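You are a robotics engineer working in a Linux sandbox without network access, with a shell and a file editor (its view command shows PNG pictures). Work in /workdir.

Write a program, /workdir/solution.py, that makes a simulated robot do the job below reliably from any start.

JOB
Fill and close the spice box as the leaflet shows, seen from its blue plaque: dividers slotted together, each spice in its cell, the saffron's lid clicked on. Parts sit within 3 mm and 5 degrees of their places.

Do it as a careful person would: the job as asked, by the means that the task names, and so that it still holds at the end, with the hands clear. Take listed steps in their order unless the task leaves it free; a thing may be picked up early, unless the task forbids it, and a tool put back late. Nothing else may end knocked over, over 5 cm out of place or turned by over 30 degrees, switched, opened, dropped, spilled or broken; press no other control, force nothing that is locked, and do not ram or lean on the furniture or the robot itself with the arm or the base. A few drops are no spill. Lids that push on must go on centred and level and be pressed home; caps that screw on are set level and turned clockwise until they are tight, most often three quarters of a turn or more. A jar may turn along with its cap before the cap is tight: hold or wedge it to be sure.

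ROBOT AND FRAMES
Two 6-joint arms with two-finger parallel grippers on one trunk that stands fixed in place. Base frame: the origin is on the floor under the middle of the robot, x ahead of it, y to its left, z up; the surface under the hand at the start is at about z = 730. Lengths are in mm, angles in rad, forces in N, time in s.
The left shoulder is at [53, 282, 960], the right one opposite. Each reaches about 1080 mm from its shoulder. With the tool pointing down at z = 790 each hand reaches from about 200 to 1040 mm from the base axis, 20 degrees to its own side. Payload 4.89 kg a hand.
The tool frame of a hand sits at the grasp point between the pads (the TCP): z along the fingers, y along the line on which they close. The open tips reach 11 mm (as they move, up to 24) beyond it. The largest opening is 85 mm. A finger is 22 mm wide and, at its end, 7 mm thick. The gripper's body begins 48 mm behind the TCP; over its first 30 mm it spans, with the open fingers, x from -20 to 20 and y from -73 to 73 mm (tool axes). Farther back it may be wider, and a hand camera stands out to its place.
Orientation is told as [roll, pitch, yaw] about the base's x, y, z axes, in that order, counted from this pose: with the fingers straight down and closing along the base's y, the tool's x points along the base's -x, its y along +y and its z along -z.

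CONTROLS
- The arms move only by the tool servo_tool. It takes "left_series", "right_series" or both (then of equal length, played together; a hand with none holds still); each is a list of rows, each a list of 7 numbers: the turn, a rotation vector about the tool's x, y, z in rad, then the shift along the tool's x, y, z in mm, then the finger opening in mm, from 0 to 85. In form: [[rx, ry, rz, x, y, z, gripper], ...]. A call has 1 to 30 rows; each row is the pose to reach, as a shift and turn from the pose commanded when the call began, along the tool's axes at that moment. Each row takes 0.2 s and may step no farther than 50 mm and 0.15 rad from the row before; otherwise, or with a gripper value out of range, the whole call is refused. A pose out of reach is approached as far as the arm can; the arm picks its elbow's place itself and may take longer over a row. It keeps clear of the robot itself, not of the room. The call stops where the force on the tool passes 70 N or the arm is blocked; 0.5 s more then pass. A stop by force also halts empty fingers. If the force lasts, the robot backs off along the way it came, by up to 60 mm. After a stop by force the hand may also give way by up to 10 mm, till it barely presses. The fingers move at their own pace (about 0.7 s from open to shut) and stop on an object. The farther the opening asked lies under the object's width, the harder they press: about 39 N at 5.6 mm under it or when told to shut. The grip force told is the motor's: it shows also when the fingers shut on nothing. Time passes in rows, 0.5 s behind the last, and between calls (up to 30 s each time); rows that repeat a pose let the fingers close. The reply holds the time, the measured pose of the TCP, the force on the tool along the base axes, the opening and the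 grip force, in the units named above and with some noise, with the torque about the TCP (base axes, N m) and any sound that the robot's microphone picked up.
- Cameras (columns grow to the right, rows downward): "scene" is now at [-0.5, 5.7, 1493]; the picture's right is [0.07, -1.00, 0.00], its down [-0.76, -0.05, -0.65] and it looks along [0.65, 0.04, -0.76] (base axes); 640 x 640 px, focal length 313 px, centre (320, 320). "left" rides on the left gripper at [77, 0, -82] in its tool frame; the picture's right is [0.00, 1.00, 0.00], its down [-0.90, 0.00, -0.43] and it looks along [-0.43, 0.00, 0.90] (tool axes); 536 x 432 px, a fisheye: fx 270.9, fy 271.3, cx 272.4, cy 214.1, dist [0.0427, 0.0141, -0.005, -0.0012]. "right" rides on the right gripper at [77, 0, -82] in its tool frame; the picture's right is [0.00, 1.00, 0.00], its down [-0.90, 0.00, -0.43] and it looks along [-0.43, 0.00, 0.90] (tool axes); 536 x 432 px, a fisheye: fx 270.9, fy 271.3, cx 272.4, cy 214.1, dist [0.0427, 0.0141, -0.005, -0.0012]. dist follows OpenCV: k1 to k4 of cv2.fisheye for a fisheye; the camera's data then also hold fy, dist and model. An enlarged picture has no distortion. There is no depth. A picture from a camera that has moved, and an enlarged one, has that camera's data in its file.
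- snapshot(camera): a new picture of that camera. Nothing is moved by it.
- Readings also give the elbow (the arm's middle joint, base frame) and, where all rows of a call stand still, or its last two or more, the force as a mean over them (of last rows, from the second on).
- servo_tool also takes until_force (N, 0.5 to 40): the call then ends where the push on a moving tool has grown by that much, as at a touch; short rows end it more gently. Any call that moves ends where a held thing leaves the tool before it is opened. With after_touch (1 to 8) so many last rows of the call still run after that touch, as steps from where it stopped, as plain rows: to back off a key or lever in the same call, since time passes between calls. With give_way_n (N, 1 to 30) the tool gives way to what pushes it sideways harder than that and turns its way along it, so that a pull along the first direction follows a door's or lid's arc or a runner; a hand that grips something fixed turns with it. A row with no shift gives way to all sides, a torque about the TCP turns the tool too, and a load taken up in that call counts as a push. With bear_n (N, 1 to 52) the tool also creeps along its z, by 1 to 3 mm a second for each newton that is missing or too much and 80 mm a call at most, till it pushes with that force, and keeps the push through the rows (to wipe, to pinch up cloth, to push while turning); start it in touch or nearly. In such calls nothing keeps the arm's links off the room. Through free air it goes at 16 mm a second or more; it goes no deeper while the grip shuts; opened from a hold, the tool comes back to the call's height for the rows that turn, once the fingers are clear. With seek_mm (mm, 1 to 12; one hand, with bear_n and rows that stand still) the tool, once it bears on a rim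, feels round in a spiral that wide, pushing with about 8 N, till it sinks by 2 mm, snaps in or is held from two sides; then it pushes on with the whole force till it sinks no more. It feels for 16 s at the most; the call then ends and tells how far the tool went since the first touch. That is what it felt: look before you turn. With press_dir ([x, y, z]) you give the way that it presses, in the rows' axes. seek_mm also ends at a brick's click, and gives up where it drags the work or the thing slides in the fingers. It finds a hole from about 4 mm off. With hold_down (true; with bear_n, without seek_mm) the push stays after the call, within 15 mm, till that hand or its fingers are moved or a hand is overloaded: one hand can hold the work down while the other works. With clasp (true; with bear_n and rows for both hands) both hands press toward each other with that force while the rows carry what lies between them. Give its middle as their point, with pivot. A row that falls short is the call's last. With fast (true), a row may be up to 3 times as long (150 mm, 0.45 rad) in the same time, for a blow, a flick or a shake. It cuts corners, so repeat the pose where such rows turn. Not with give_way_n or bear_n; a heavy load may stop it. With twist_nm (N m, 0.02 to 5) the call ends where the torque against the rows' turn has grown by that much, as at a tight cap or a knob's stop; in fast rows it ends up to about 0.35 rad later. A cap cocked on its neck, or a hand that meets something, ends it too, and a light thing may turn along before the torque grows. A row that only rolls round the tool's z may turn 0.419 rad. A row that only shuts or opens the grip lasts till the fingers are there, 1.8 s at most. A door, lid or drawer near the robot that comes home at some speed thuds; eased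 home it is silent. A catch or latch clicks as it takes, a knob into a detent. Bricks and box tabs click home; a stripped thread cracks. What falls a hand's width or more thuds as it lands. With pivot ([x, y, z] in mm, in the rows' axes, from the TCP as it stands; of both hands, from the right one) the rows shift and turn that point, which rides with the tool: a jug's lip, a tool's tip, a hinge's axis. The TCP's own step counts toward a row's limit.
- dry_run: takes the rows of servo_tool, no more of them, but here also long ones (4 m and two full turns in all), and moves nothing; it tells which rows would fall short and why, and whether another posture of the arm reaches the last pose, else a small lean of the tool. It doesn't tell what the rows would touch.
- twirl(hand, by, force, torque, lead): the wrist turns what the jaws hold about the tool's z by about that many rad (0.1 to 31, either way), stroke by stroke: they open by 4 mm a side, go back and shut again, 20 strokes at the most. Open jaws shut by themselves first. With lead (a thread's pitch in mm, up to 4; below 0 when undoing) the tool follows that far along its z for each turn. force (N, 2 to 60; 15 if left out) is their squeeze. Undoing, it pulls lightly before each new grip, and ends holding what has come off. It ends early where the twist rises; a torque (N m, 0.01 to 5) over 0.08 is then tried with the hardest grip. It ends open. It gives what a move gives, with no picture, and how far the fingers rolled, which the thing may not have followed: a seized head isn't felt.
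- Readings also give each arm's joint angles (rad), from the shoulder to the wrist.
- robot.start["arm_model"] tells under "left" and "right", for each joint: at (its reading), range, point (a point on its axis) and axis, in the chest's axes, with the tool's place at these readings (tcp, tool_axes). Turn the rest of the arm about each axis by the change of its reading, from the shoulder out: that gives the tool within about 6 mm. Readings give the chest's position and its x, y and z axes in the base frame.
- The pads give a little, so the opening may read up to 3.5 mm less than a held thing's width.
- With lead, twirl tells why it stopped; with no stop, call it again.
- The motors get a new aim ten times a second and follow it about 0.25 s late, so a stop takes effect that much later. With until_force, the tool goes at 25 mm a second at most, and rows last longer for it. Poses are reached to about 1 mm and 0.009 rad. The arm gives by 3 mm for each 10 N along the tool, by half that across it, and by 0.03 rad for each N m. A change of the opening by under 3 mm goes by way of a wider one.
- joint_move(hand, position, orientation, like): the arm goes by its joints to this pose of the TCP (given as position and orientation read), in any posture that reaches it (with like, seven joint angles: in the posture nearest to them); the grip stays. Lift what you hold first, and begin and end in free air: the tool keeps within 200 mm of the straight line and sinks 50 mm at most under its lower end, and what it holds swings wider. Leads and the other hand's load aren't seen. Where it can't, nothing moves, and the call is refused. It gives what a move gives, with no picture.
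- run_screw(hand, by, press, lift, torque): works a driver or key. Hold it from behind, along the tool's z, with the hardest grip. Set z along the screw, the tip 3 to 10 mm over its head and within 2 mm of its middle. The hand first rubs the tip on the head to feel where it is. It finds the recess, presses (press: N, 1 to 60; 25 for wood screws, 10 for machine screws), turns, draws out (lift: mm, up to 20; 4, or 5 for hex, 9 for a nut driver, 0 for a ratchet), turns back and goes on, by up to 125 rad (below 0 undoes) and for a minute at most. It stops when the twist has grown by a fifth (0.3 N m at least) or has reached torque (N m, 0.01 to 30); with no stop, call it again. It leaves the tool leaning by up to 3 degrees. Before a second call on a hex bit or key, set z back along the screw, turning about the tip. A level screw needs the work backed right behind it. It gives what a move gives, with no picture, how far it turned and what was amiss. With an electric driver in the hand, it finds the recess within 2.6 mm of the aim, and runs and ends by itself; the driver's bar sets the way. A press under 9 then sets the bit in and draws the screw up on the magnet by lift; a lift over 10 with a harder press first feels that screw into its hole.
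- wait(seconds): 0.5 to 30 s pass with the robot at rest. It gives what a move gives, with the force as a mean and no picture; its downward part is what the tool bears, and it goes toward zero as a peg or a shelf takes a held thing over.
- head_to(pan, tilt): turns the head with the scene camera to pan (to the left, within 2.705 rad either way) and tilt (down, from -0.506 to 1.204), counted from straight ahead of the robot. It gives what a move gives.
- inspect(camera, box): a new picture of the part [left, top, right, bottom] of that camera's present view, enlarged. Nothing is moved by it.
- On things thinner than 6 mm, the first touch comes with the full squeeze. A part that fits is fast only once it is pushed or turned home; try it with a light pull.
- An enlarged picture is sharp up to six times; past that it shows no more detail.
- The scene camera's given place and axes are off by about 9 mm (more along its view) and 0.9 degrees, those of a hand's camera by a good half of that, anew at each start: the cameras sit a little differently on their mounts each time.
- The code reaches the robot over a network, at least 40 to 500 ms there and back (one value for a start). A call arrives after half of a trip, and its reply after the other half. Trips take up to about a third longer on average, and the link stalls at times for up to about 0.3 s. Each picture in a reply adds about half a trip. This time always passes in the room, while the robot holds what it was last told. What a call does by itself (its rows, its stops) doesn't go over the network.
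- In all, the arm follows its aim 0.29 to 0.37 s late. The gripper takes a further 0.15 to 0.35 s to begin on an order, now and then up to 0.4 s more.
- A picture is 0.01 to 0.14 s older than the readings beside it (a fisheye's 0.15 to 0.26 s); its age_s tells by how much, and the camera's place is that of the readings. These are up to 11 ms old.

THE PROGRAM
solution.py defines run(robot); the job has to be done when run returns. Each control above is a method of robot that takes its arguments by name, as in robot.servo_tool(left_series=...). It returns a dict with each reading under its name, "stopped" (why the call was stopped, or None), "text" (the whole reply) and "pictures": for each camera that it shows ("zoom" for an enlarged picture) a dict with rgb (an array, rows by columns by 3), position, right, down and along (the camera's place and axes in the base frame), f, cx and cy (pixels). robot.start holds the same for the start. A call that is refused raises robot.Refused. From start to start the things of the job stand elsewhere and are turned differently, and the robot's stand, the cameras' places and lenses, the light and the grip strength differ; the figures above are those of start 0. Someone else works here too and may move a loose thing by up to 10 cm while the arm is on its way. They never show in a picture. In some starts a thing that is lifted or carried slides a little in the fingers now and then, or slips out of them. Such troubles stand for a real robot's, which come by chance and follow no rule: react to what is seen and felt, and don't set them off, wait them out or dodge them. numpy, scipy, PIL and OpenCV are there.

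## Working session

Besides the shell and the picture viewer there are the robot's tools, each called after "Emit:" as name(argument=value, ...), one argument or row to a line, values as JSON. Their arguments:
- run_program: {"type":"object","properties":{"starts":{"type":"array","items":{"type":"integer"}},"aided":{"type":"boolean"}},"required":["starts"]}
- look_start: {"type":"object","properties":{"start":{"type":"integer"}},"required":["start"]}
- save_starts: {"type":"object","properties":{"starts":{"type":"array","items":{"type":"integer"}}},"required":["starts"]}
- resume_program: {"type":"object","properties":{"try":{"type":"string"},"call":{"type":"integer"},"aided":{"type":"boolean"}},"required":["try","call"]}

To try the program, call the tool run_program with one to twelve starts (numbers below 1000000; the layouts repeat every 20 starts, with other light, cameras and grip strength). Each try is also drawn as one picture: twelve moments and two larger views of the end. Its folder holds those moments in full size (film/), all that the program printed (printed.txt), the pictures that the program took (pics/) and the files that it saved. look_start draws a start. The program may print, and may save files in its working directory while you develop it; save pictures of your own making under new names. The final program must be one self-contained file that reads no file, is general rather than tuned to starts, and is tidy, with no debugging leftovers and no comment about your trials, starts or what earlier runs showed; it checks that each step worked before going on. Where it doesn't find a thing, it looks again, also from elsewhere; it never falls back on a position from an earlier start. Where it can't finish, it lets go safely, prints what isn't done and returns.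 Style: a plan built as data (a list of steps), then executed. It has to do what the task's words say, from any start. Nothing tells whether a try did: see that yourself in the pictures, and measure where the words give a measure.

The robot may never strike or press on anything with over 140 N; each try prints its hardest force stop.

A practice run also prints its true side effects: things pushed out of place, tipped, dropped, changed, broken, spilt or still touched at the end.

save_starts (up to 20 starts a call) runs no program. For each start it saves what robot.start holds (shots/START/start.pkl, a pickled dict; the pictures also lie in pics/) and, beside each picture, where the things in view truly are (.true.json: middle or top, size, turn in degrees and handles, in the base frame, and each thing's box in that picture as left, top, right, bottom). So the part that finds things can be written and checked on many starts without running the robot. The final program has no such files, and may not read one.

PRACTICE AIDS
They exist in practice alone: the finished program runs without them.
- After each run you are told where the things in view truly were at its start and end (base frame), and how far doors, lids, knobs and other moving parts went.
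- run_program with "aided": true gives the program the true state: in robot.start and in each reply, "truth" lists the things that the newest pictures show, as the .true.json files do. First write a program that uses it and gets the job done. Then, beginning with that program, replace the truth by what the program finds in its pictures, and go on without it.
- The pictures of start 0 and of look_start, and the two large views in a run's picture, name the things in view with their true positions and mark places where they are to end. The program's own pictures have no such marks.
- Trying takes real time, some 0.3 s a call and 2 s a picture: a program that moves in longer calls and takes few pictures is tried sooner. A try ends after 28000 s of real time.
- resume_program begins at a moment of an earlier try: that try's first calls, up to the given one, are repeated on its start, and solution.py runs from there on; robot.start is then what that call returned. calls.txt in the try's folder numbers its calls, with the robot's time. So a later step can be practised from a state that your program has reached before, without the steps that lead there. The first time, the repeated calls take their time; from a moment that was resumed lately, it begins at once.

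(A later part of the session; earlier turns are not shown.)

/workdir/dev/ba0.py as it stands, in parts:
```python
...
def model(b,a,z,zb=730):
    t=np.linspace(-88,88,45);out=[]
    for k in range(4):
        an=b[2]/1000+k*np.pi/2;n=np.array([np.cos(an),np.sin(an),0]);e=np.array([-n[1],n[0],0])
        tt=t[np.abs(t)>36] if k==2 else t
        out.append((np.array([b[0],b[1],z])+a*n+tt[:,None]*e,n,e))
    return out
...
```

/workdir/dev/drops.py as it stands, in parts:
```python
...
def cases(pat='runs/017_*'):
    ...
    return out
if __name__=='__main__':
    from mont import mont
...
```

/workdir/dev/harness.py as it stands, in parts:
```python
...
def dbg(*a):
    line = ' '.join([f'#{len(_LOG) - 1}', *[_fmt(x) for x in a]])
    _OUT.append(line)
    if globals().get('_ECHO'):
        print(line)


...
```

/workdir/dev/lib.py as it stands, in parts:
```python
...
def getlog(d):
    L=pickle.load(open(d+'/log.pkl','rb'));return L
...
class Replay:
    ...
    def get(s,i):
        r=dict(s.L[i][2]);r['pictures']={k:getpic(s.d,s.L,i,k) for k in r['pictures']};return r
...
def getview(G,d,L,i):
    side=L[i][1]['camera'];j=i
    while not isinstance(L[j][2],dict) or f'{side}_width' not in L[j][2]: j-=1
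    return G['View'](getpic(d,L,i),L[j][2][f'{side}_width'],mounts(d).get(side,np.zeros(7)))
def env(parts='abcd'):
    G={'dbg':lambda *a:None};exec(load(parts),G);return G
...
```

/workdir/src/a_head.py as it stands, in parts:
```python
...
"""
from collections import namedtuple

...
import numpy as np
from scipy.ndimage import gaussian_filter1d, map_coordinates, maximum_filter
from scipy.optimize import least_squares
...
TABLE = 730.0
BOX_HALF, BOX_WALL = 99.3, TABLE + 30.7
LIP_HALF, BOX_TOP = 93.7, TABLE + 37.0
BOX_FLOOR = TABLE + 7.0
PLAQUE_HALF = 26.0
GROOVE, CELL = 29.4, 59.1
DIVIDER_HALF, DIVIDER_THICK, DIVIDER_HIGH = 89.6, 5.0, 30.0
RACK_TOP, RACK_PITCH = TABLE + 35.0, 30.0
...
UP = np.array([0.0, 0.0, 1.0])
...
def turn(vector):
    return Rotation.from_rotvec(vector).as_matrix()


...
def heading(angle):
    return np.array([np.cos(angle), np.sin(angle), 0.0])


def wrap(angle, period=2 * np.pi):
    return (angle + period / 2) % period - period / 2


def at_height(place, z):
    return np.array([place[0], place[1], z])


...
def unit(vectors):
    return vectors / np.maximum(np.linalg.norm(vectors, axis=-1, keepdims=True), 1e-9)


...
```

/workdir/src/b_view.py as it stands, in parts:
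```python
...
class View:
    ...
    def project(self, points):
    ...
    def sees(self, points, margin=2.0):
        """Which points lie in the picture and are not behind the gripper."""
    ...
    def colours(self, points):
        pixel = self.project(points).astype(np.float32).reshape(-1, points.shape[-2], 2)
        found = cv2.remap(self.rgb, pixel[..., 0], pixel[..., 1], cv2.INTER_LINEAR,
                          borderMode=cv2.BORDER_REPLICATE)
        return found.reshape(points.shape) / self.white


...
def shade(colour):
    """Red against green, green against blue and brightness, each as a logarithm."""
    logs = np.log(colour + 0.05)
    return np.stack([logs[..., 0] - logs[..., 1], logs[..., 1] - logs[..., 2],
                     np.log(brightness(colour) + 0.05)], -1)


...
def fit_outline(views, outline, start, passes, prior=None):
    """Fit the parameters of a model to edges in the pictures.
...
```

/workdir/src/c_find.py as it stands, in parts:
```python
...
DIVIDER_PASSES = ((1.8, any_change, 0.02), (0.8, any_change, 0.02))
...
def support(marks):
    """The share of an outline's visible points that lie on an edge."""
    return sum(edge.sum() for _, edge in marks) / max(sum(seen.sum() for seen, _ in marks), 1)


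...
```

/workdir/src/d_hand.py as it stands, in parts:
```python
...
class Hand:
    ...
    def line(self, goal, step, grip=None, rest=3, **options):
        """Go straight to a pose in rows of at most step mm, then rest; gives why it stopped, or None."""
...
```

View /workdir/tmp/m.png

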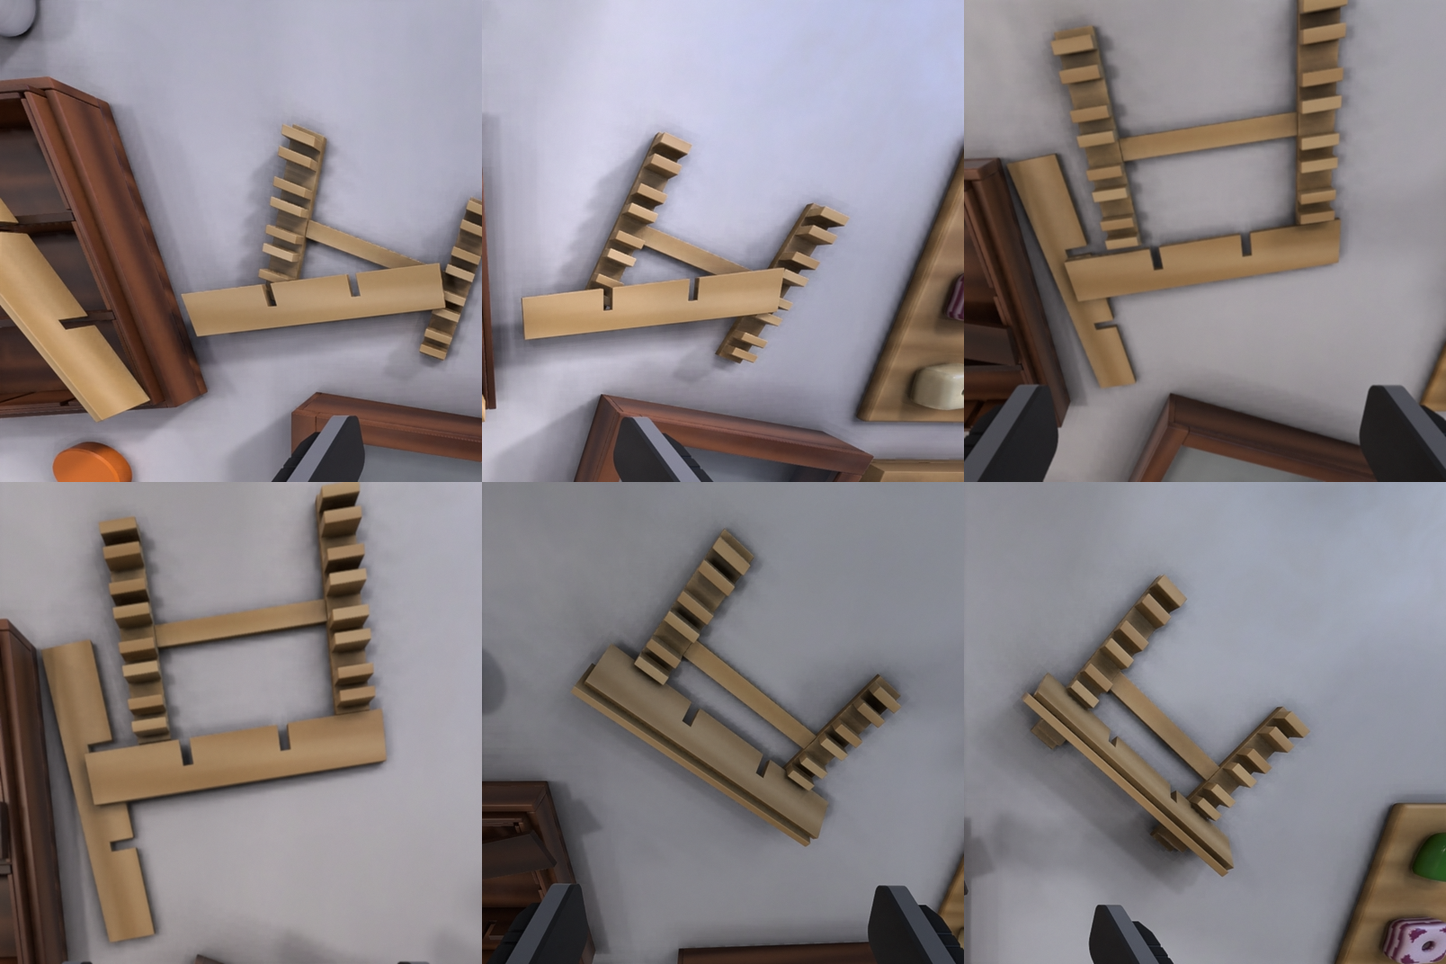

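```bash
cd /workdir && cat > src/c_loose.py <<'E'

# ---------------------------------------------------------------- finding a fallen divider

# A cuboid.  A divider's axes are: along it, through it, and toward the edge that has the slots.
Block = namedtuple("Block", "middle axes half")
DIVIDER_SIZE = np.array([DIVIDER_HALF, DIVIDER_THICK / 2, DIVIDER_HIGH / 2])


def lattice(*steps):
    return np.stack(np.meshgrid(*steps, indexing="ij"), -1).reshape(-1, len(steps)).astype(float)


def clearance(points, blocks):
    """How far each point is from the nearest block; below zero inside of one."""
    gaps = []
    for block in blocks:
        beyond = np.abs((points - block.middle) @ block.axes) - block.half
        gaps.append(np.linalg.norm(np.maximum(beyond, 0.0), axis=-1) + np.minimum(beyond.max(-1), 0.0))
    return np.min(gaps, 0)


def divider_edges():
    """Points on a divider's edges, each with its tangent and the normals of the two faces that meet there."""
    x, y, z = np.eye(3)
    length, thick, high = np.diag(DIVIDER_SIZE)
    outer, slots = [], []
    for a, b in lattice((1, -1), (1, -1)):
        outer += [(step * x + a * thick + b * high, x, a * y, b * z) for step in np.linspace(-85, 85, 18)]
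        outer += [(a * length + b * thick + step * z, z, a * x, b * y) for step in np.linspace(-12, 12, 9)]
        outer += [(a * length + step * y + b * high, y, a * x, b * z) for step in (-0.8, 0.0, 0.8)]
        for wall in (2.7, -2.7):
            slots += [((a * GROOVE + wall) * x + b * thick + step * z, z, b * y, b * y) for step in (3, 6, 9, 12)]
            slots += [((a * GROOVE + wall) * x + b * y + high, y, z, z)]
    return np.moveaxis(outer, 1, 0), np.moveaxis(slots, 1, 0)


OUTER_EDGES, SLOT_EDGES = divider_edges()


class EdgeMaps:
    """Enlarged views of one spot, which tell how well a line in space lies on edges in all of them."""

    def __init__(self, views):
        self.views, self.maps = views, []
        for view in views:
            image = cv2.GaussianBlur(np.sqrt(view.rgb / view.white).astype(np.float32), (0, 0), 0.9)
            down, right = np.gradient(image, axis=(0, 1))
            xx, yy, xy = ((a * b).sum(-1) for a, b in ((right, right), (down, down), (right, down)))
            energy = 0.5 * (xx + yy + cv2.dilate(xx + yy, np.ones((3, 3)))) + 5e-5
            self.maps.append(np.stack([yy - xx, -2 * xy], -1) / energy[..., None])

    def evidence(self, points, along, faces=None):
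        """For each view and point, whether an edge could show there, and how well it does (up to 1)."""
        seen, shown = [], []
        for view, edges in zip(self.views, self.maps):
            pixel = view.project(points)
            u, v = np.moveaxis(unit(view.project(points + along) - pixel), -1, 0)
            column, row = np.moveaxis(np.clip(np.rint(pixel), 0, np.array(edges.shape[1::-1]) - 1).astype(int), -1, 0)
            facing = faces is None or np.any([((view.at - points) * face).sum(-1) > 0 for face in faces], 0)
            seen.append(view.sees(points) & facing)
            shown.append(np.maximum(edges[row, column, 0] * (u * u - v * v) + edges[row, column, 1] * 2 * u * v, 0) ** 2)
        return np.array(seen), np.array(shown) * seen

    def rate(self, middles, axes, model=OUTER_EDGES):
        """How well each of some poses of a divider fits the views."""
        points, along, *faces = np.einsum("nij,kpj->knpi", axes, model)
        seen, shown = self.evidence(points + middles[:, None], along, faces)
        return shown.sum((0, 2)) / (seen.sum((0, 2)) + 0.2 * model.shape[1])


def segment_rays(view):
    """The rays to both ends of each long straight edge in an enlarged view."""
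    lens, detector = view.picture, cv2.createLineSegmentDetector()
    found = [detector.detect(np.clip(300 * np.sqrt(view.rgb[..., k] / view.white[k]), 0, 255).astype(np.uint8))[0]
             for k in (0, 2)]
    ends = np.concatenate([np.zeros((0, 1, 4))] + [part for part in found if part is not None]).reshape(-1, 2, 2)
    ends = ends[np.linalg.norm(ends[:, 0] - ends[:, 1], axis=1) > 40]
    return np.insert((ends - [lens["cx"], lens["cy"]]) / lens["f"], 2, 1.0, -1) @ view.axes.T


def lines_in_space(maps, blocks):
    """The clearest edges of a divider's length that lie on none of the known blocks, as middles and tangents."""
    ends = []
    for (one, rays), (other, other_rays) in combinations([(view, segment_rays(view)) for view in maps.views], 2):
        planes, other_planes = (unit(np.cross(part[:, 0], part[:, 1])) for part in (rays, other_rays))
        i, j = np.nonzero(np.abs(planes @ other_planes.T) < 0.97)
        depth = (other_planes[j] @ (other.at - one.at))[:, None] / np.einsum("nek,nk->ne", rays[i], other_planes[j])
        ends.append(one.at + depth[..., None] * rays[i])
    ends = np.concatenate(ends)
    ends = ends[(np.abs(ends[..., 2] - TABLE - 45) < 45).all(1) & (np.abs(unit(ends[:, 1] - ends[:, 0])[:, 2]) < 0.55)]
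    along = unit(ends[:, 1] - ends[:, 0])
    points = ends.mean(1)[:, None] + np.arange(-170, 171, 5)[:, None] * along[:, None]
    seen, shown = maps.evidence(points, along[:, None])
    profile = np.sort(shown, 0)[1:].sum(0) / np.maximum(seen.sum(0) - 1, 2) * (clearance(points, blocks) > 1.5)
    windows = uniform_filter1d(profile, 35, axis=1)[:, 17:-17]
    middles, lines = points[np.arange(len(points)), windows.argmax(1) + 17], []
    for k in np.argsort(-windows.max(1))[:600]:
        tips = middles[k] + np.outer((-80, 80), along[k])
        if len(lines) < 40 and all(np.linalg.norm(np.cross(tips - middle, tangent), axis=1).max() > 2.0
                                   for middle, tangent in lines):
            lines.append((middles[k], along[k]))
    return lines


def divider_along(maps, line, blocks):
    """The pose that fits best of all that have one long edge on a line, with its rating."""
    point, along = line
    aside = unit(np.cross(UP, along))
    rolls = Rotation.from_rotvec(np.radians(np.arange(0, 360, 4))[:, None] * along).as_matrix()
    axes = np.tile(rolls @ np.stack([along, aside, np.cross(along, aside)], 1), (2, 1, 1))
    middles = point + np.einsum("nij,nj->ni", axes, np.repeat([(0, 1, 1), (0, -1, 1)], len(rolls), 0) * DIVIDER_SIZE)
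    core = np.einsum("nij,pj->npi", axes, lattice(np.linspace(-70, 70, 6), [0], (-10, 0, 10))) + middles[:, None]
    free = (clearance(core, blocks) > 0.0).mean(1) > 0.85
    if not free.any():
        return 0.0, None
    best = maps.rate(middles[free], axes[free]).argmax()
    axes, middles = axes[free][best], middles[free][best] + np.arange(-40, 40, 0.7)[:, None] * along
    ratings = maps.rate(middles, np.tile(axes, (len(middles), 1, 1)))
    return ratings.max(), Block(middles[ratings.argmax()], axes, DIVIDER_SIZE)


def fit_divider_pose(views, guess, reach=1.8):
    """A divider in any pose near a guess, and the share of its outline that shows."""
    def placed(change):
        return Block(guess.middle + change[:3], turn(change[3:]) @ guess.axes, DIVIDER_SIZE)

    def outline(view, change):
        middle, axes, _ = placed(change)
        points, along, first, second = OUTER_EDGES @ axes.T
        facing = [((view.at - middle - points) * face).sum(1) > 0 for face in (first, second)]
        return middle + points, along, np.cross(along, unit(view.at - middle - points)) * (facing[0] ^ facing[1])[:, None]

    passes = ((reach, any_change, 0.02),) + DIVIDER_PASSES
    change, marks = fit_outline(views, outline, np.zeros(6), passes, lambda change: change * [0.1, 0.1, 0.1, 3, 3, 3])
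    return placed(change), support(marks)


def face_shades(views, block):
    """The shades of those spots on a divider that face a camera."""
    steps, shades = np.concatenate([np.linspace(-80, -40, 4), np.linspace(-20, 20, 4), np.linspace(40, 80, 4)]), []
    for view in views:
        eye = unit(view.at - block.middle) @ block.axes
        on_face = abs(eye[1]) > 0.3
        spots = lattice(steps, *(([np.sign(eye[1])], (-0.6, 0, 0.6)) if on_face else ([0], [np.sign(eye[2])])))
        points = block.middle + spots * [1, *DIVIDER_SIZE[1:]] @ block.axes.T
        shades.append(shade(view.colours(points))[view.sees(points)])
    return np.concatenate(shades)


def slots_up(maps, block):
    """A divider's pose with its third axis toward the slots."""
    both = np.array([block.axes, block.axes * [1, -1, -1]])
    ratings = maps.rate(np.array([block.middle] * 2), both, SLOT_EDGES)
    dbg('   slots', ratings)
    return block._replace(axes=both[ratings.argmax()])


def find_fallen(views, blocks, is_pale):
    """A divider of this kind that is none of the known blocks, however it lies; or None."""
    maps = EdgeMaps(views)
    rated = sorted((divider_along(maps, line, blocks) for line in lines_in_space(maps, blocks)), key=lambda pair: -pair[0])
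    found = []
    for rating, guess in rated[:8]:
        if guess is None:
            break
        block, share = fit_divider_pose(views, guess)
        shades = face_shades(views, block)
        dbg('   fallen', rating, block.middle, share, np.median(shades, 0), np.abs(shades - np.median(shades, 0)).mean(0))
        found.append((share, block, rating, shades))
    return found
E
sed -i 's/^from collections import namedtuple$/from collections import namedtuple\nfrom itertools import combinations/; s/^from scipy.ndimage import gaussian_filter1d, map_coordinates, maximum_filter$/from scipy.ndimage import gaussian_filter1d, map_coordinates, maximum_filter, uniform_filter1d/' src/a_head.py
python3 - <<'E'
import sys;sys.path.insert(0,'dev')
from drops import *
G=env('abcde');globals().update(G)
C=cases()
# measure rack and box interior by rectification
c=C[3];V=[getview(G,c['d'],c['L'],i) for i in c['near']]
T=[t for t in c['L'][0][2]['truth'] if 'divider' in t['name']]
mid=np.mean([t['centre'] for t in T],0);yaw=np.radians(T[0]['yaw'])
ims=[]
for z in (745,735):
  for v in (V[0],V[2]):
    a,b=np.meshgrid(np.arange(-90,90,0.25),np.arange(-80,80,0.25))
    P=at_height(mid,z)+a[...,None]*heading(yaw)+b[...,None]*heading(yaw+np.pi/2)
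    im=np.clip(v.colours(P)*200,0,255).astype(np.uint8)[...,::-1].copy()
    for k in range(0,720,40): cv2.line(im,(k,0),(k,640),(0,0,255) if k==360 else (255,200,0),1)
    for k in range(0,640,40): cv2.line(im,(0,k),(720,k),(0,0,255) if k==320 else (255,200,0),1)
    ims.append(im)
cv2.imwrite('tmp/m.png',np.hstack([ims[1],ims[3]]))
E
```

```text
(no output)
```

View /workdir/tmp/m.png

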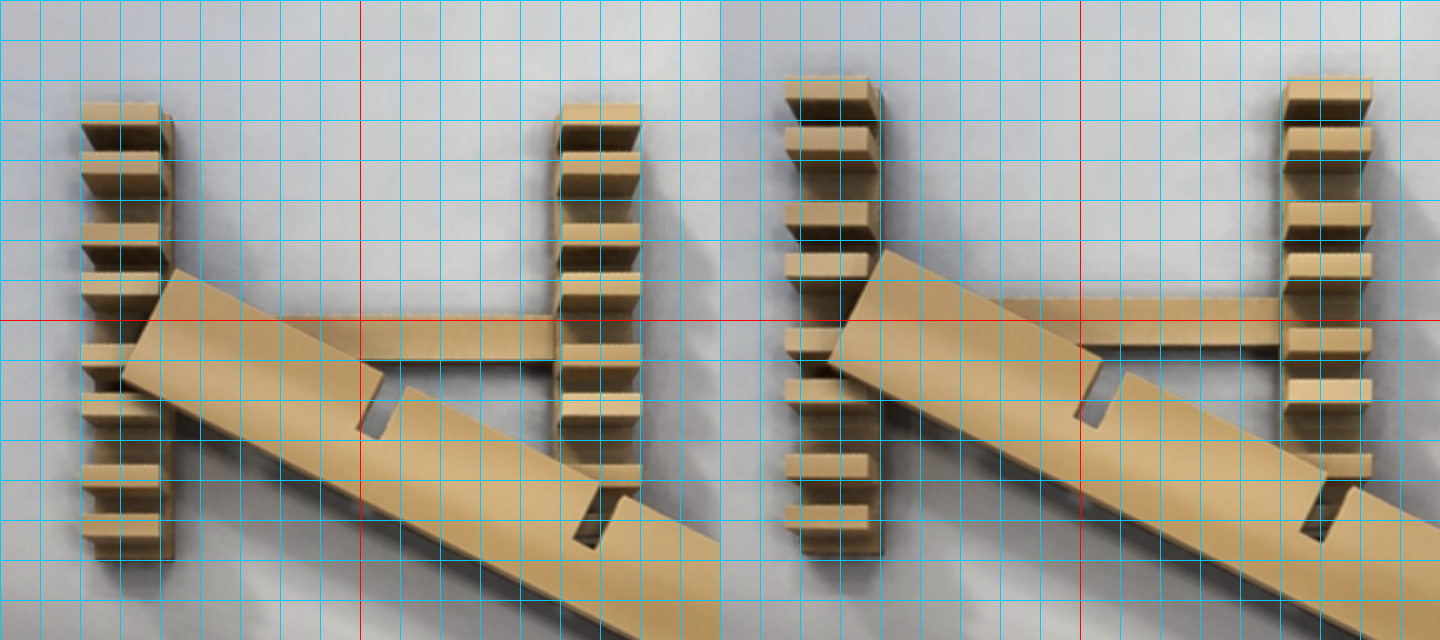

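```bash
cd /workdir && cat >> src/c_loose.py <<'E'


def box_blocks(box):
    axes, foot = turn(box[2] * UP), at_height(box, TABLE)
    blocks = [Block(foot, axes, np.array([BOX_HALF, BOX_HALF, BOX_FLOOR - TABLE]))]
    for side, (outer, top) in product(range(4), ((BOX_HALF, BOX_WALL), (LIP_HALF, BOX_TOP))):
        turned = turn(side * np.pi / 2 * UP) @ axes
        blocks.append(Block(foot + turned[:, 0] * (outer + BOX_INSIDE) / 2, turned,
                            np.array([(outer - BOX_INSIDE) / 2, outer, top - TABLE])))
    return blocks


def rack_blocks(rack):
    """The two combs of the rack: their backs and their teeth."""
    axes, foot = turn(rack[2] * UP), at_height(rack, TABLE)
    teeth = lattice(np.arange(-1.5, 2) * RACK_PITCH, (-6.1, 6.1)).sum(1)
    return [Block(foot + axes @ (across, along, 0), axes, np.array(half))
            for along in (-60, 60) for across, half in [(0, (54, 10, 5))] + [(k, (2.5, 10, 15)) for k in teeth]]


GROUND = Block(np.array([0, 0, TABLE - 100]), np.eye(3), np.array([2000, 2000, 100]))
E
sed -i 's/^from itertools import combinations/from itertools import combinations, product/; s/^BOX_FLOOR = TABLE + 7.0/BOX_INSIDE, BOX_FLOOR = 86.5, TABLE + 7.0/' src/a_head.py
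cat > dev/t_fall.py <<'E'
import sys;sys.path.insert(0,'dev')
from drops import *
import time
from multiprocessing import Pool
G=env('abcde');globals().update(G)
def blocks_for(c):
    T=[t for t in c['L'][0][2]['truth'] if 'divider' in t['name']]
    mid=np.mean([t['centre'] for t in T],0);e=np.subtract(T[3]['centre'],T[0]['centre'])
    rack=np.array([*mid[:2],np.arctan2(e[1],e[0])])
    box=np.array([*c['tbox']['centre'][:2],np.radians(c['tbox']['yaw'])]) if c['tbox'] else c['box']
    B=[GROUND]+box_blocks(box)+rack_blocks(rack)
    for t in c['others']:
        if t['tilt']<10 and t['centre'][2] in (750,752): B.append(Block(np.array(t['centre']),turn(np.radians(t['yaw'])*UP),DIVIDER_SIZE))
    return B
def err(b,t):
    yaw=np.degrees(np.arctan2(b.axes[1,0],b.axes[0,0]));tilt=np.degrees(np.arccos(b.axes[2,2]*(1 if 'dark' in t['name'] else -1)))
    return np.array([*(b.middle-t['centre']),wrap(yaw-t['yaw'],180),tilt-t['tilt']])
def one(a):
    n,key=a;c=C[n];V=[getview(G,c['d'],c['L'],i) for i in c[key]];t0=time.process_time()
    F=find_fallen(V,blocks_for(c),c['slot']>1);dt=time.process_time()-t0
    out=[];seen=[]
    for share,b,rating,sh in sorted(F,key=lambda f:-f[0]):
        if any(np.linalg.norm(b.middle-s)<1 for s in seen): continue
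        seen.append(b.middle)
        e=err(b,c['t']);e[4]=min(e[4],180-e[4]-2*c['t']['tilt'],key=abs)
        tag='OK ' if np.abs(e[:3]).max()<3 and abs(e[4])<10 else 'oth' if any(np.linalg.norm(b.middle-o['centre'])<3 for o in c['others']) else 'BAD'
        if len(out)<2 or tag=='OK ' and not any('OK' in o for o in out):
            out.append(f'{tag} {share:.2f} r{rating:.2f} {np.round(e,1) if tag!="oth" else ""} {np.round(np.median(sh,0),2)} {np.abs(sh-np.median(sh,0)).mean(0)[2]:.2f}')
    return f'{n} s{c["slot"]} t{c["t"]["tilt"]} {dt:.0f}s | '+' | '.join(out)
C=cases()
if __name__=='__main__':
    ids=[int(a) for a in sys.argv[2:]] or range(len(C))
    with Pool(4) as p:
        for l in p.map(one,[(n,sys.argv[1]) for n in ids]): print(l)
E
nproc; time OMP_NUM_THREADS=1 python3 dev/t_fall.py far | sed 's/  */ /g'
```

```text
2
0 s1 t94 14s | OK 0.84 r0.51 [-0.3 0.3 0.8 0.4 0.2] [ 0.2 0.11 -1.19] 0.18 | BAD 0.56 r0.38 [-45.2 0.3 2.2 -20.9 83.3] [ 0.41 0.19 -1.61] 0.49
1 s2 t35 10s | BAD 0.74 r0.48 [ 12.5 -14.4 4.3 0.5 -14.6] [ 0.09 0.12 -0.59] 0.24 | BAD 0.59 r0.49 [112.8 209. -14. -49.7 48. ] [ 0.23 0.39 -0.5 ] 0.13
2 s2 t0 14s | OK 0.94 r0.64 [ 1.2 -0.9 0.8 -0.1 0.1] [ 0.22 0.41 -0.27] 0.25 | BAD 0.69 r0.38 [115.3 234.4 2.6 59.4 7.5] [ 0.39 0.26 -0.84] 0.12
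3 s3 t90 11s | oth 0.98 r0.60 [ 0.21 0.41 -0.17] 0.07 | OK 0.85 r0.55 [ 0.2 -1. 1.7 -0.2 0.5] [ 0.18 0.36 -0.19] 0.05
4 s0 t90 10s | OK 0.85 r0.51 [ 0.3 0.7 0.9 0.5 -1.1] [ 0.22 0.11 -1.04] 0.13 | BAD 0.54 r0.47 [142.7 185.8 -11.4 -72.8 9.9] [ 0.24 0.39 -0.52] 0.13
5 s1 t16 13s | BAD 0.87 r0.50 [-196.1 152.2 28.4 55.7 38.8] [ 0.02 0.03 -0.33] 0.01 | OK 0.75 r0.51 [ 0.1 0.4 1.4 -0.2 -0.1] [ 0.2 0.1 -1.13] 0.32
6 s2 t89 15s | oth 0.87 r0.59 [ 0.21 0.14 -1.18] 0.32 | oth 0.81 r0.60 [ 0.21 0.04 -1.08] 0.11 | OK 0.73 r0.51 [-0.2 1.5 1.2 0.6 -1. ] [ 0.18 0.34 -0.19] 0.08
7 s3 t89 13s | BAD 0.86 r0.47 [-208.6 189.1 25.8 -63.5 -37.5] [ 0.03 0.03 -0.37] 0.09 | OK 0.83 r0.62 [0.5 0.6 1.9 0.2 0.6] [ 0.17 0.32 -0.27] 0.08
8 s0 t5 10s | BAD 0.70 r0.50 [184.5 -15.4 -14.7 29.4 35.5] [ 0.38 0.22 -1.2 ] 0.12 | BAD 0.69 r0.46 [ 96.6 186. -24.7 -71.3 84.7] [ 0.23 0.41 -0.5 ] 0.17
9 s2 t90 14s | BAD 0.65 r0.48 [126.4 112.9 7.5 75.6 12.8] [ 0.35 0.19 -1.03] 0.11 | BAD 0.51 r0.47 [125.6 111.9 19.2 76.1 29.7] [ 0.37 0.22 -0.97] 0.09
10 s3 t11 13s | OK 0.95 r0.64 [-0.5 0.2 1.3 0.2 0.1] [ 0.21 0.37 -0.69] 0.29 | BAD 0.75 r0.53 [ 1.6 0. -7.7 0.1 0.2] [ 0.22 0.37 -0.77] 0.42
11 s0 t0 10s | OK 0.81 r0.58 [-0.6 0.4 0.8 0.2 0.4] [ 0.22 0.08 -1.19] 0.12 | BAD 0.71 r0.49 [ 28.6 94.7 6.2 -38. 79.4] [ 0.2 0.3 -0.95] 0.25
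12 s1 t10 11s | BAD 0.87 r0.48 [-95.3 160.6 -4.2 78.2 -7.3] [ 0.22 0.09 -1.48] 0.19 | OK 0.76 r0.50 [-1.1 -0.1 2.1 0.4 0.1] [ 0.33 0.13 -1.48] 0.24
13 s2 t5 9s | OK 0.83 r0.53 [-0.8 0.8 1.4 -0.2 -0. ] [ 0.2 0.34 -0.68] 0.24 | oth 0.83 r0.57 [ 0.26 0.1 -1.16] 0.11
14 s3 t94 11s | OK 0.95 r0.54 [-0.6 0.6 1.6 -0.2 -0.3] [ 0.2 0.37 -0.21] 0.06 | oth 0.91 r0.58 [ 0.2 0.34 -0.74] 0.22
15 s0 t0 10s | BAD 0.92 r0.54 [-210.1 145.4 65.6 -43.8 37.7] [ 0.06 0.07 -0.31] 0.04 | OK 0.81 r0.63 [ 0.9 -0.2 0.8 -0.3 0.9] [ 0.13 0.06 -1.33] 0.16
16 s1 t68 10s | oth 0.87 r0.63 [ 0.14 0.07 -1.23] 0.25 | OK 0.87 r0.53 [ 1.5 0.2 1.2 0.2 -1.5] [ 0.18 0.09 -0.95] 0.10
17 s3 t12 11s | OK 0.92 r0.55 [ 0.9 -0.1 1.6 -0.1 -0.2] [ 0.19 0.35 -0.74] 0.23 | oth 0.87 r0.55 [ 0.17 0.06 -1.52] 0.17
18 s0 t10 12s | OK 0.89 r0.46 [-0.4 0.5 1.5 0. 0.2] [ 0.43 0.19 -1.91] 0.41 | BAD 0.71 r0.41 [ 2.4 77.1 -18. 11. 15.4] [ 0.32 0.12 -0.89] 0.67
19 s1 t5 10s | oth 0.94 r0.58 [ 0.38 0.17 -1.83] 0.13 | BAD 0.66 r0.46 [ -53. -140.4 17.4 70.9 82.1] [ 0.32 0.19 -1.19] 0.32
20 s2 t86 14s | OK 0.92 r0.60 [-1.1 1.6 1. -0.5 1. ] [ 0.2 0.35 -0.23] 0.07 | BAD 0.86 r0.53 [-161.6 135.9 47.5 56.2 -50.2] [ 0.05 0.05 -0.24] 0.05
21 s3 t93 11s | OK 0.93 r0.50 [-0.8 1.4 1.6 -0.4 0.9] [ 0.18 0.28 -0.23] 0.06 | oth 0.85 r0.48 [ 0.21 0.36 -0.25] 0.07
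22 s1 t11 13s | BAD 0.69 r0.44 [114.4 -1.9 -21.2 -1.3 1.5] [ 0.44 0.29 -1.41] 0.19 | BAD 0.63 r0.53 [220.3 -29.7 -22.1 -2.7 28. ] [ 0.01 -0. -0.13] 0.20
23 s2 t90 12s | OK 0.74 r0.48 [ 1.2 0.4 1.8 0.4 -1.9] [ 0.18 0.31 -0.42] 0.10 | BAD 0.67 r0.47 [ 0.7 0.5 4.5 0.5 -10.2] [ 0.18 0.31 -0.42] 0.09
24 s3 t90 10s | OK 0.82 r0.60 [ 1. 1.1 1.5 0.3 -1.2] [ 0.2 0.36 -0.28] 0.06 | oth 0.77 r0.49 [ 0.21 0.35 -0.39] 0.10
25 s1 t0 12s | OK 0.79 r0.54 [0.6 1.8 0.7 0.1 1.3] [ 0.09 0.01 -1.05] 0.13 | BAD 0.75 r0.54 [-85.5 121.3 -1.8 -19.8 16.6] [ 0.25 0.38 -0.98] 0.25
26 s2 t90 9s | oth 0.86 r0.54 [ 0.12 0.03 -1.26] 0.18 | OK 0.78 r0.58 [ 1.2 1.6 2.1 -0.1 1.6] [ 0.19 0.34 -0.22] 0.06
27 s1 t41 10s | OK 0.85 r0.57 [ 0.9 0.6 0.2 -0.3 -0.9] [ 0.22 0.09 -1.2 ] 0.08 | BAD 0.76 r0.56 [ 87.1 212.9 -9. 81.7 13.2] [ 0.22 0.37 -0.55] 0.21
28 s3 t89 12s | OK 0.91 r0.63 [ 0.6 0.3 1.3 -0.4 0.4] [ 0.21 0.38 -0.24] 0.08 | BAD 0.56 r0.42 [158.7 264.2 -23.3 -3.3 -11.2] [ 0.28 0.13 -0.93] 0.13
29 s2 t0 12s | OK 0.98 r0.68 [ 0.1 0.8 1.3 -0.3 0. ] [ 0.18 0.33 -0.65] 0.18 | BAD 0.80 r0.45 [-194.8 151.6 30.2 84.1 34.3] [ 0.05 0.06 -0.33] 0.06
30 s3 t90 10s | oth 0.96 r0.58 [ 0.13 0.27 -0.59] 0.12 | OK 0.80 r0.51 [ 0.1 0.2 1.6 -0.3 -1.2] [ 0.23 0.39 -0.33] 0.06
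31 s0 t13 12s | OK 0.78 r0.47 [0. 0.9 1.3 0.4 0. ] [ 0.26 0.15 -1.33] 0.40 | BAD 0.68 r0.40 [ 98.7 224.1 -21.3 9.2 -9.7] [ 0.27 0.13 -1.05] 0.17
32 s1 t8 10s | oth 0.92 r0.46 [ 0.43 0.18 -1.76] 0.26 | BAD 0.73 r0.48 [35.2 4. 11.1 -3.9 71.1] [ 0.18 0.28 -0.75] 0.22
33 s3 t90 12s | OK 0.89 r0.56 [ 0.6 1. 1.1 -0.6 -0.1] [ 0.22 0.37 -0.25] 0.06 | oth 0.81 r0.42 [ 0.22 0.17 -1.01] 0.16
real	3m28.653s
user	6m25.121s
sys	0m10.467s
```

```bash
cd /workdir && cat > dev/t_fall2.py <<'E'
import sys;sys.path.insert(0,'dev')
from t_fall import *
def draw(v,b,im,col):
    P=b.middle+lattice((-1,1),(-1,1),(-1,1))*b.half@b.axes.T;p=v.project(P)
    for i in range(8):
        for k in (1,2,4):
            if not i&k: cv2.line(im,tuple(np.int32(p[i]*16)),tuple(np.int32(p[i|k]*16)),col,1,cv2.LINE_AA,4)
if __name__=='__main__':
  rows=[]
  for n in map(int,sys.argv[2:]):
    c=C[n];V=[getview(G,c['d'],c['L'],i) for i in c[sys.argv[1]]];B=blocks_for(c)
    maps=EdgeMaps(V);Ls=lines_in_space(maps,B);t=c['t']
    print(n,t['centre'],t['yaw'],t['tilt'],[(o['centre'],o['tilt']) for o in c['others']])
    best=None
    for k,(m,a) in enumerate(Ls):
        dist=np.linalg.norm(np.cross(t['centre']-m,a));dy=wrap(np.degrees(np.arctan2(a[1],a[0]))-t['yaw'],180)
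        if abs(dist-15.2)<2.5 and abs(dy)<3:
            r,b=divider_along(maps,(m,a),B)
            print('  ',k,round(dist,1),round(dy,1),round(r,2),None if b is None else np.round(err(b,t),1))
            if b is not None and (best is None or r>best[0]): best=r,b
    ims=[]
    for v in V:
        im=np.clip(np.sqrt(v.rgb/255)*255,0,255).astype(np.uint8)[...,::-1].copy()
        if best: draw(v,best[1],im,(0,255,0))
        p=v.project(np.array(t['centre']));x,y=np.clip(p.astype(int)-170,0,536-340)
        ims.append(im[y:y+340,x:x+340])
    rows.append(np.hstack(ims))
  cv2.imwrite('tmp/m.png',np.vstack(rows))
E
python3 dev/t_fall2.py far 1 8 9 22| sed 's/  */ /g'
```

```text
1 [488.0, 296.0, 748.0] -129.0 35 [([650.0, 72.0, 752.0], 0), ([580.0, 94.0, 757.0], 94), ([495.0, 286.0, 750.0], 9)]
 14 16.9 0.6 0.39 [ 7.8 -13.4 2.4 0.6 5. ]
8 [455.0, 222.0, 757.0] -109.0 5 [([470.0, 234.0, 750.0], 0), ([498.0, 223.0, 750.0], 0), ([526.0, 212.0, 750.0], 0)]
 34 13.3 0.1 0.4 [-1.4 -0.1 2.3 0.1 -1.1]
9 [518.0, 79.0, 732.0] -155.0 90 [([457.0, 221.0, 748.0], 38), ([474.0, 232.0, 750.0], 9), ([529.0, 211.0, 750.0], 0)]
 12 15.5 -0.6 0.46 [-1.5 -0.9 3.2 -0.6 6. ]
 19 17.2 -0.3 0.42 [-2. 1.3 0.6 -0.3 10. ]
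22 [653.0, 49.0, 768.0] -87.0 11 [([697.0, 40.0, 752.0], 0), ([568.0, 258.0, 750.0], 0), ([598.0, 262.0, 750.0], 0)]
```

View /workdir/tmp/m.png

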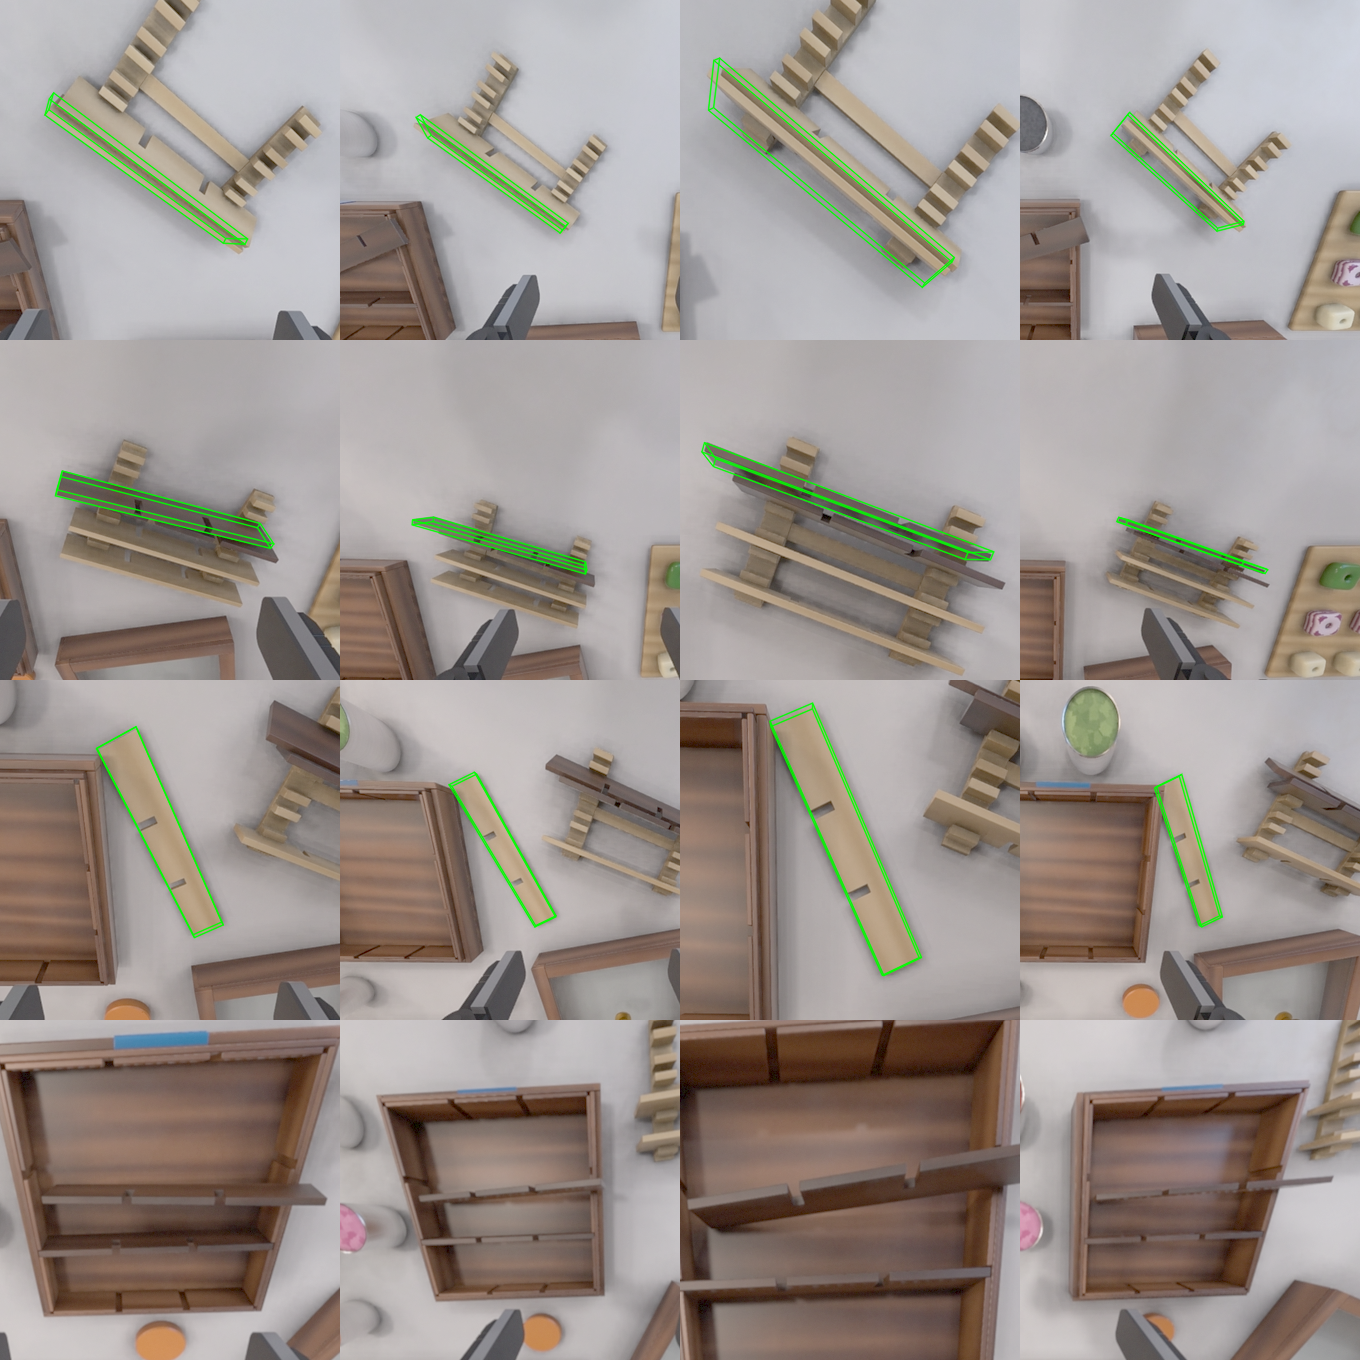

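```bash
cd /workdir && python3 - <<'E'
import sys;sys.path.insert(0,'dev')
from lib import *
for d in sorted(glob.glob('runs/01[2-6]_*')):
    try: L=getlog(d);S=lines(d,'slipped out')
    except Exception: continue
    H=lines(d,' held ')
    for i,l in S:
        h=[x for x in H if x[0]<=i][-1];name=h[1].split('held ')[1].split(' [')[0]
        key={'cap':'cup lid','divider 1':'dark','divider 2':'dark','divider 3':'pale','divider 4':'pale'}.get(name,name+(' petal' if name=='rose' else '')+' cup')
        T0=[t for k in range(h[0]-6,h[0]+1) if isinstance(L[k][2],dict) for t in L[k][2].get('truth',[])]
        side='left' if 'left_series' in L[i][1] else 'right'
        p0=np.array(L[h[0]][2][side+'_position']);p1=np.array(L[i][2][side+'_position'])
        T=[t for k in range(i,i+8) if k<len(L) for t in L[k][2].get('truth',[]) if key in t['name']]
        if 'divider' in name: T=[t for t in T if t['tilt'] or t['centre'][2] not in (750,752) or np.hypot(*(t['centre'][:2]-p0[:2]))<12]
        t=T[0] if T else None
        print(d[5:],name,'call+',i-h[0],'hand moved',np.round(p1-p0),'lands',t and np.round(t['centre'][:2]-p0[:2]),t and t['centre'][2],t and t['tilt'])
E
```

```text
015_start34 thing left the tool; the commanded pose is now the measured one call+ 0 hand moved [0. 0. 0.] lands None None None
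015_start37 thing left the tool; the commanded pose is now the measured one call+ 0 hand moved [0. 0. 0.] lands None None None
015_start37 thing left the tool; the commanded pose is now the measured one call+ 0 hand moved [0. 0. 0.] lands None None None
015_start37 thing left the tool; the commanded pose is now the measured one call+ 0 hand moved [0. 0. 0.] lands None None None
015_start43 thing left the tool; the commanded pose is now the measured one call+ 0 hand moved [0. 0. 0.] lands None None None
016_start40 thing left the tool; the commanded pose is now the measured one call+ 0 hand moved [0. 0. 0.] lands None None None
016_start45 thing left the tool; the commanded pose is now the measured one call+ 0 hand moved [0. 0. 0.] lands None None None
016_start45 thing left the tool; the commanded pose is now the measured one call+ 0 hand moved [0. 0. 0.] lands None None None
016_start45 thing left the tool; the commanded pose is now the measured one call+ 0 hand moved [0. 0. 0.] lands None None None
016_start48 thing left the tool; the commanded pose is now the measured one call+ 0 hand moved [0. 0. 0.] lands None None None
016_start49 thing left the tool; the commanded pose is now the measured one call+ 0 hand moved [0. 0. 0.] lands None None None
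016_start50 thing left the tool; the commanded pose is now the measured one call+ 0 hand moved [0. 0. 0.] lands None None None
016_start50 thing left the tool; the commanded pose is now the measured one call+ 0 hand moved [0. 0. 0.] lands None None None
016_start50 thing left the tool; the commanded pose is now the measured one call+ 0 hand moved [0. 0. 0.] lands None None None
016_start51 thing left the tool; the commanded pose is now the measured one call+ 0 hand moved [0. 0. 0.] lands None None None
016_start52 thing left the tool; the commanded pose is now the measured one call+ 0 hand moved [0. 0. 0.] lands None None None
```

```bash
cd /workdir && cat > dev/t_slips.py <<'E'
import sys;sys.path.insert(0,'dev')
from lib import *
for d in sorted(glob.glob(sys.argv[1])):
    try: L=getlog(d);S=lines(d,'slipped out')
    except Exception: continue
    H=[x for x in lines(d,' held ') if 'play' not in x[1]]
    for i,l in S:
        h=[x for x in H if x[0]<=i][-1];name=h[1].split('held ')[1].split(' [')[0]
        key={'cap':'cup lid','lid':'box lid','divider 1':'dark','divider 2':'dark','divider 3':'pale','divider 4':'pale'}.get(name,name+(' petal' if name=='rose' else '')+' cup')
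        side='left' if 'left_series' in L[i][1] else 'right'
        p0=np.array(L[h[0]][2][side+'_position']);p1=np.array(L[i][2][side+'_position'])
        T=[t for k in range(i,i+8) if k<len(L) for t in L[k][2].get('truth',[]) if key in t['name']]
        if 'divider' in name: T=[t for t in T if t['tilt'] or t['centre'][2] not in (750,752) or np.hypot(*(t['centre'][:2]-p0[:2]))<12]
        t=T[0] if T else None
        print(d[5:],name,'call+',i-h[0],'hand moved',np.round(p1-p0),'lands',t and np.round(t['centre'][:2]-p0[:2]),t and t['centre'][2],t and t['tilt'])
E
python3 dev/t_slips.py 'runs/01[2-6]_*'
```

```text
015_start34 divider 1 call+ 2 hand moved [-0.  1. 69.] lands [12.  4.] 747.0 90
015_start37 divider 2 call+ 1 hand moved [-0.  1. 62.] lands [-1.  1.] 750.0 0
015_start37 cardamom call+ 1 hand moved [-1.  0. 70.] lands [ -4. -13.] 753.0 0
015_start37 cumin call+ 2 hand moved [-10. 259.  76.] lands [  3. 213.] 753.0 0
015_start43 divider 3 call+ 1 hand moved [ 1.  0. 69.] lands [1. 1.] 750.0 0
016_start40 divider 2 call+ 2 hand moved [ 173. -253.   69.] lands [ 158. -242.] 768.0 10
016_start45 salt call+ 2 hand moved [ 48. 117.  77.] lands [-2.  2.] 753.0 0
016_start45 cardamom call+ 1 hand moved [-0.  0. 75.] lands [ -0. -29.] 753.0 0
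016_start45 cumin call+ 2 hand moved [-134.   -0.   74.] lands [-23.  23.] 753.0 0
016_start48 divider 1 call+ 2 hand moved [   0. -133.   68.] lands [ -1. -34.] 748.0 37
016_start49 divider 2 call+ 2 hand moved [ 34. -92.  68.] lands [  4. -11.] 760.0 0
016_start50 nigella call+ 1 hand moved [ 0.  0. 67.] lands [ 1. -9.] 753.0 0
016_start50 cumin call+ 1 hand moved [-1.  0. 59.] lands [-2.  3.] 753.0 0
016_start50 turmeric call+ 1 hand moved [-1.  1. 68.] lands [ -3. -10.] 753.0 0
016_start51 chilli call+ 2 hand moved [ 0.  0. 75.] lands [-0.  1.] 753.0 0
016_start52 cap call+ 3 hand moved [-91.   0.  88.] lands [-71.  19.] 736.0 0
```

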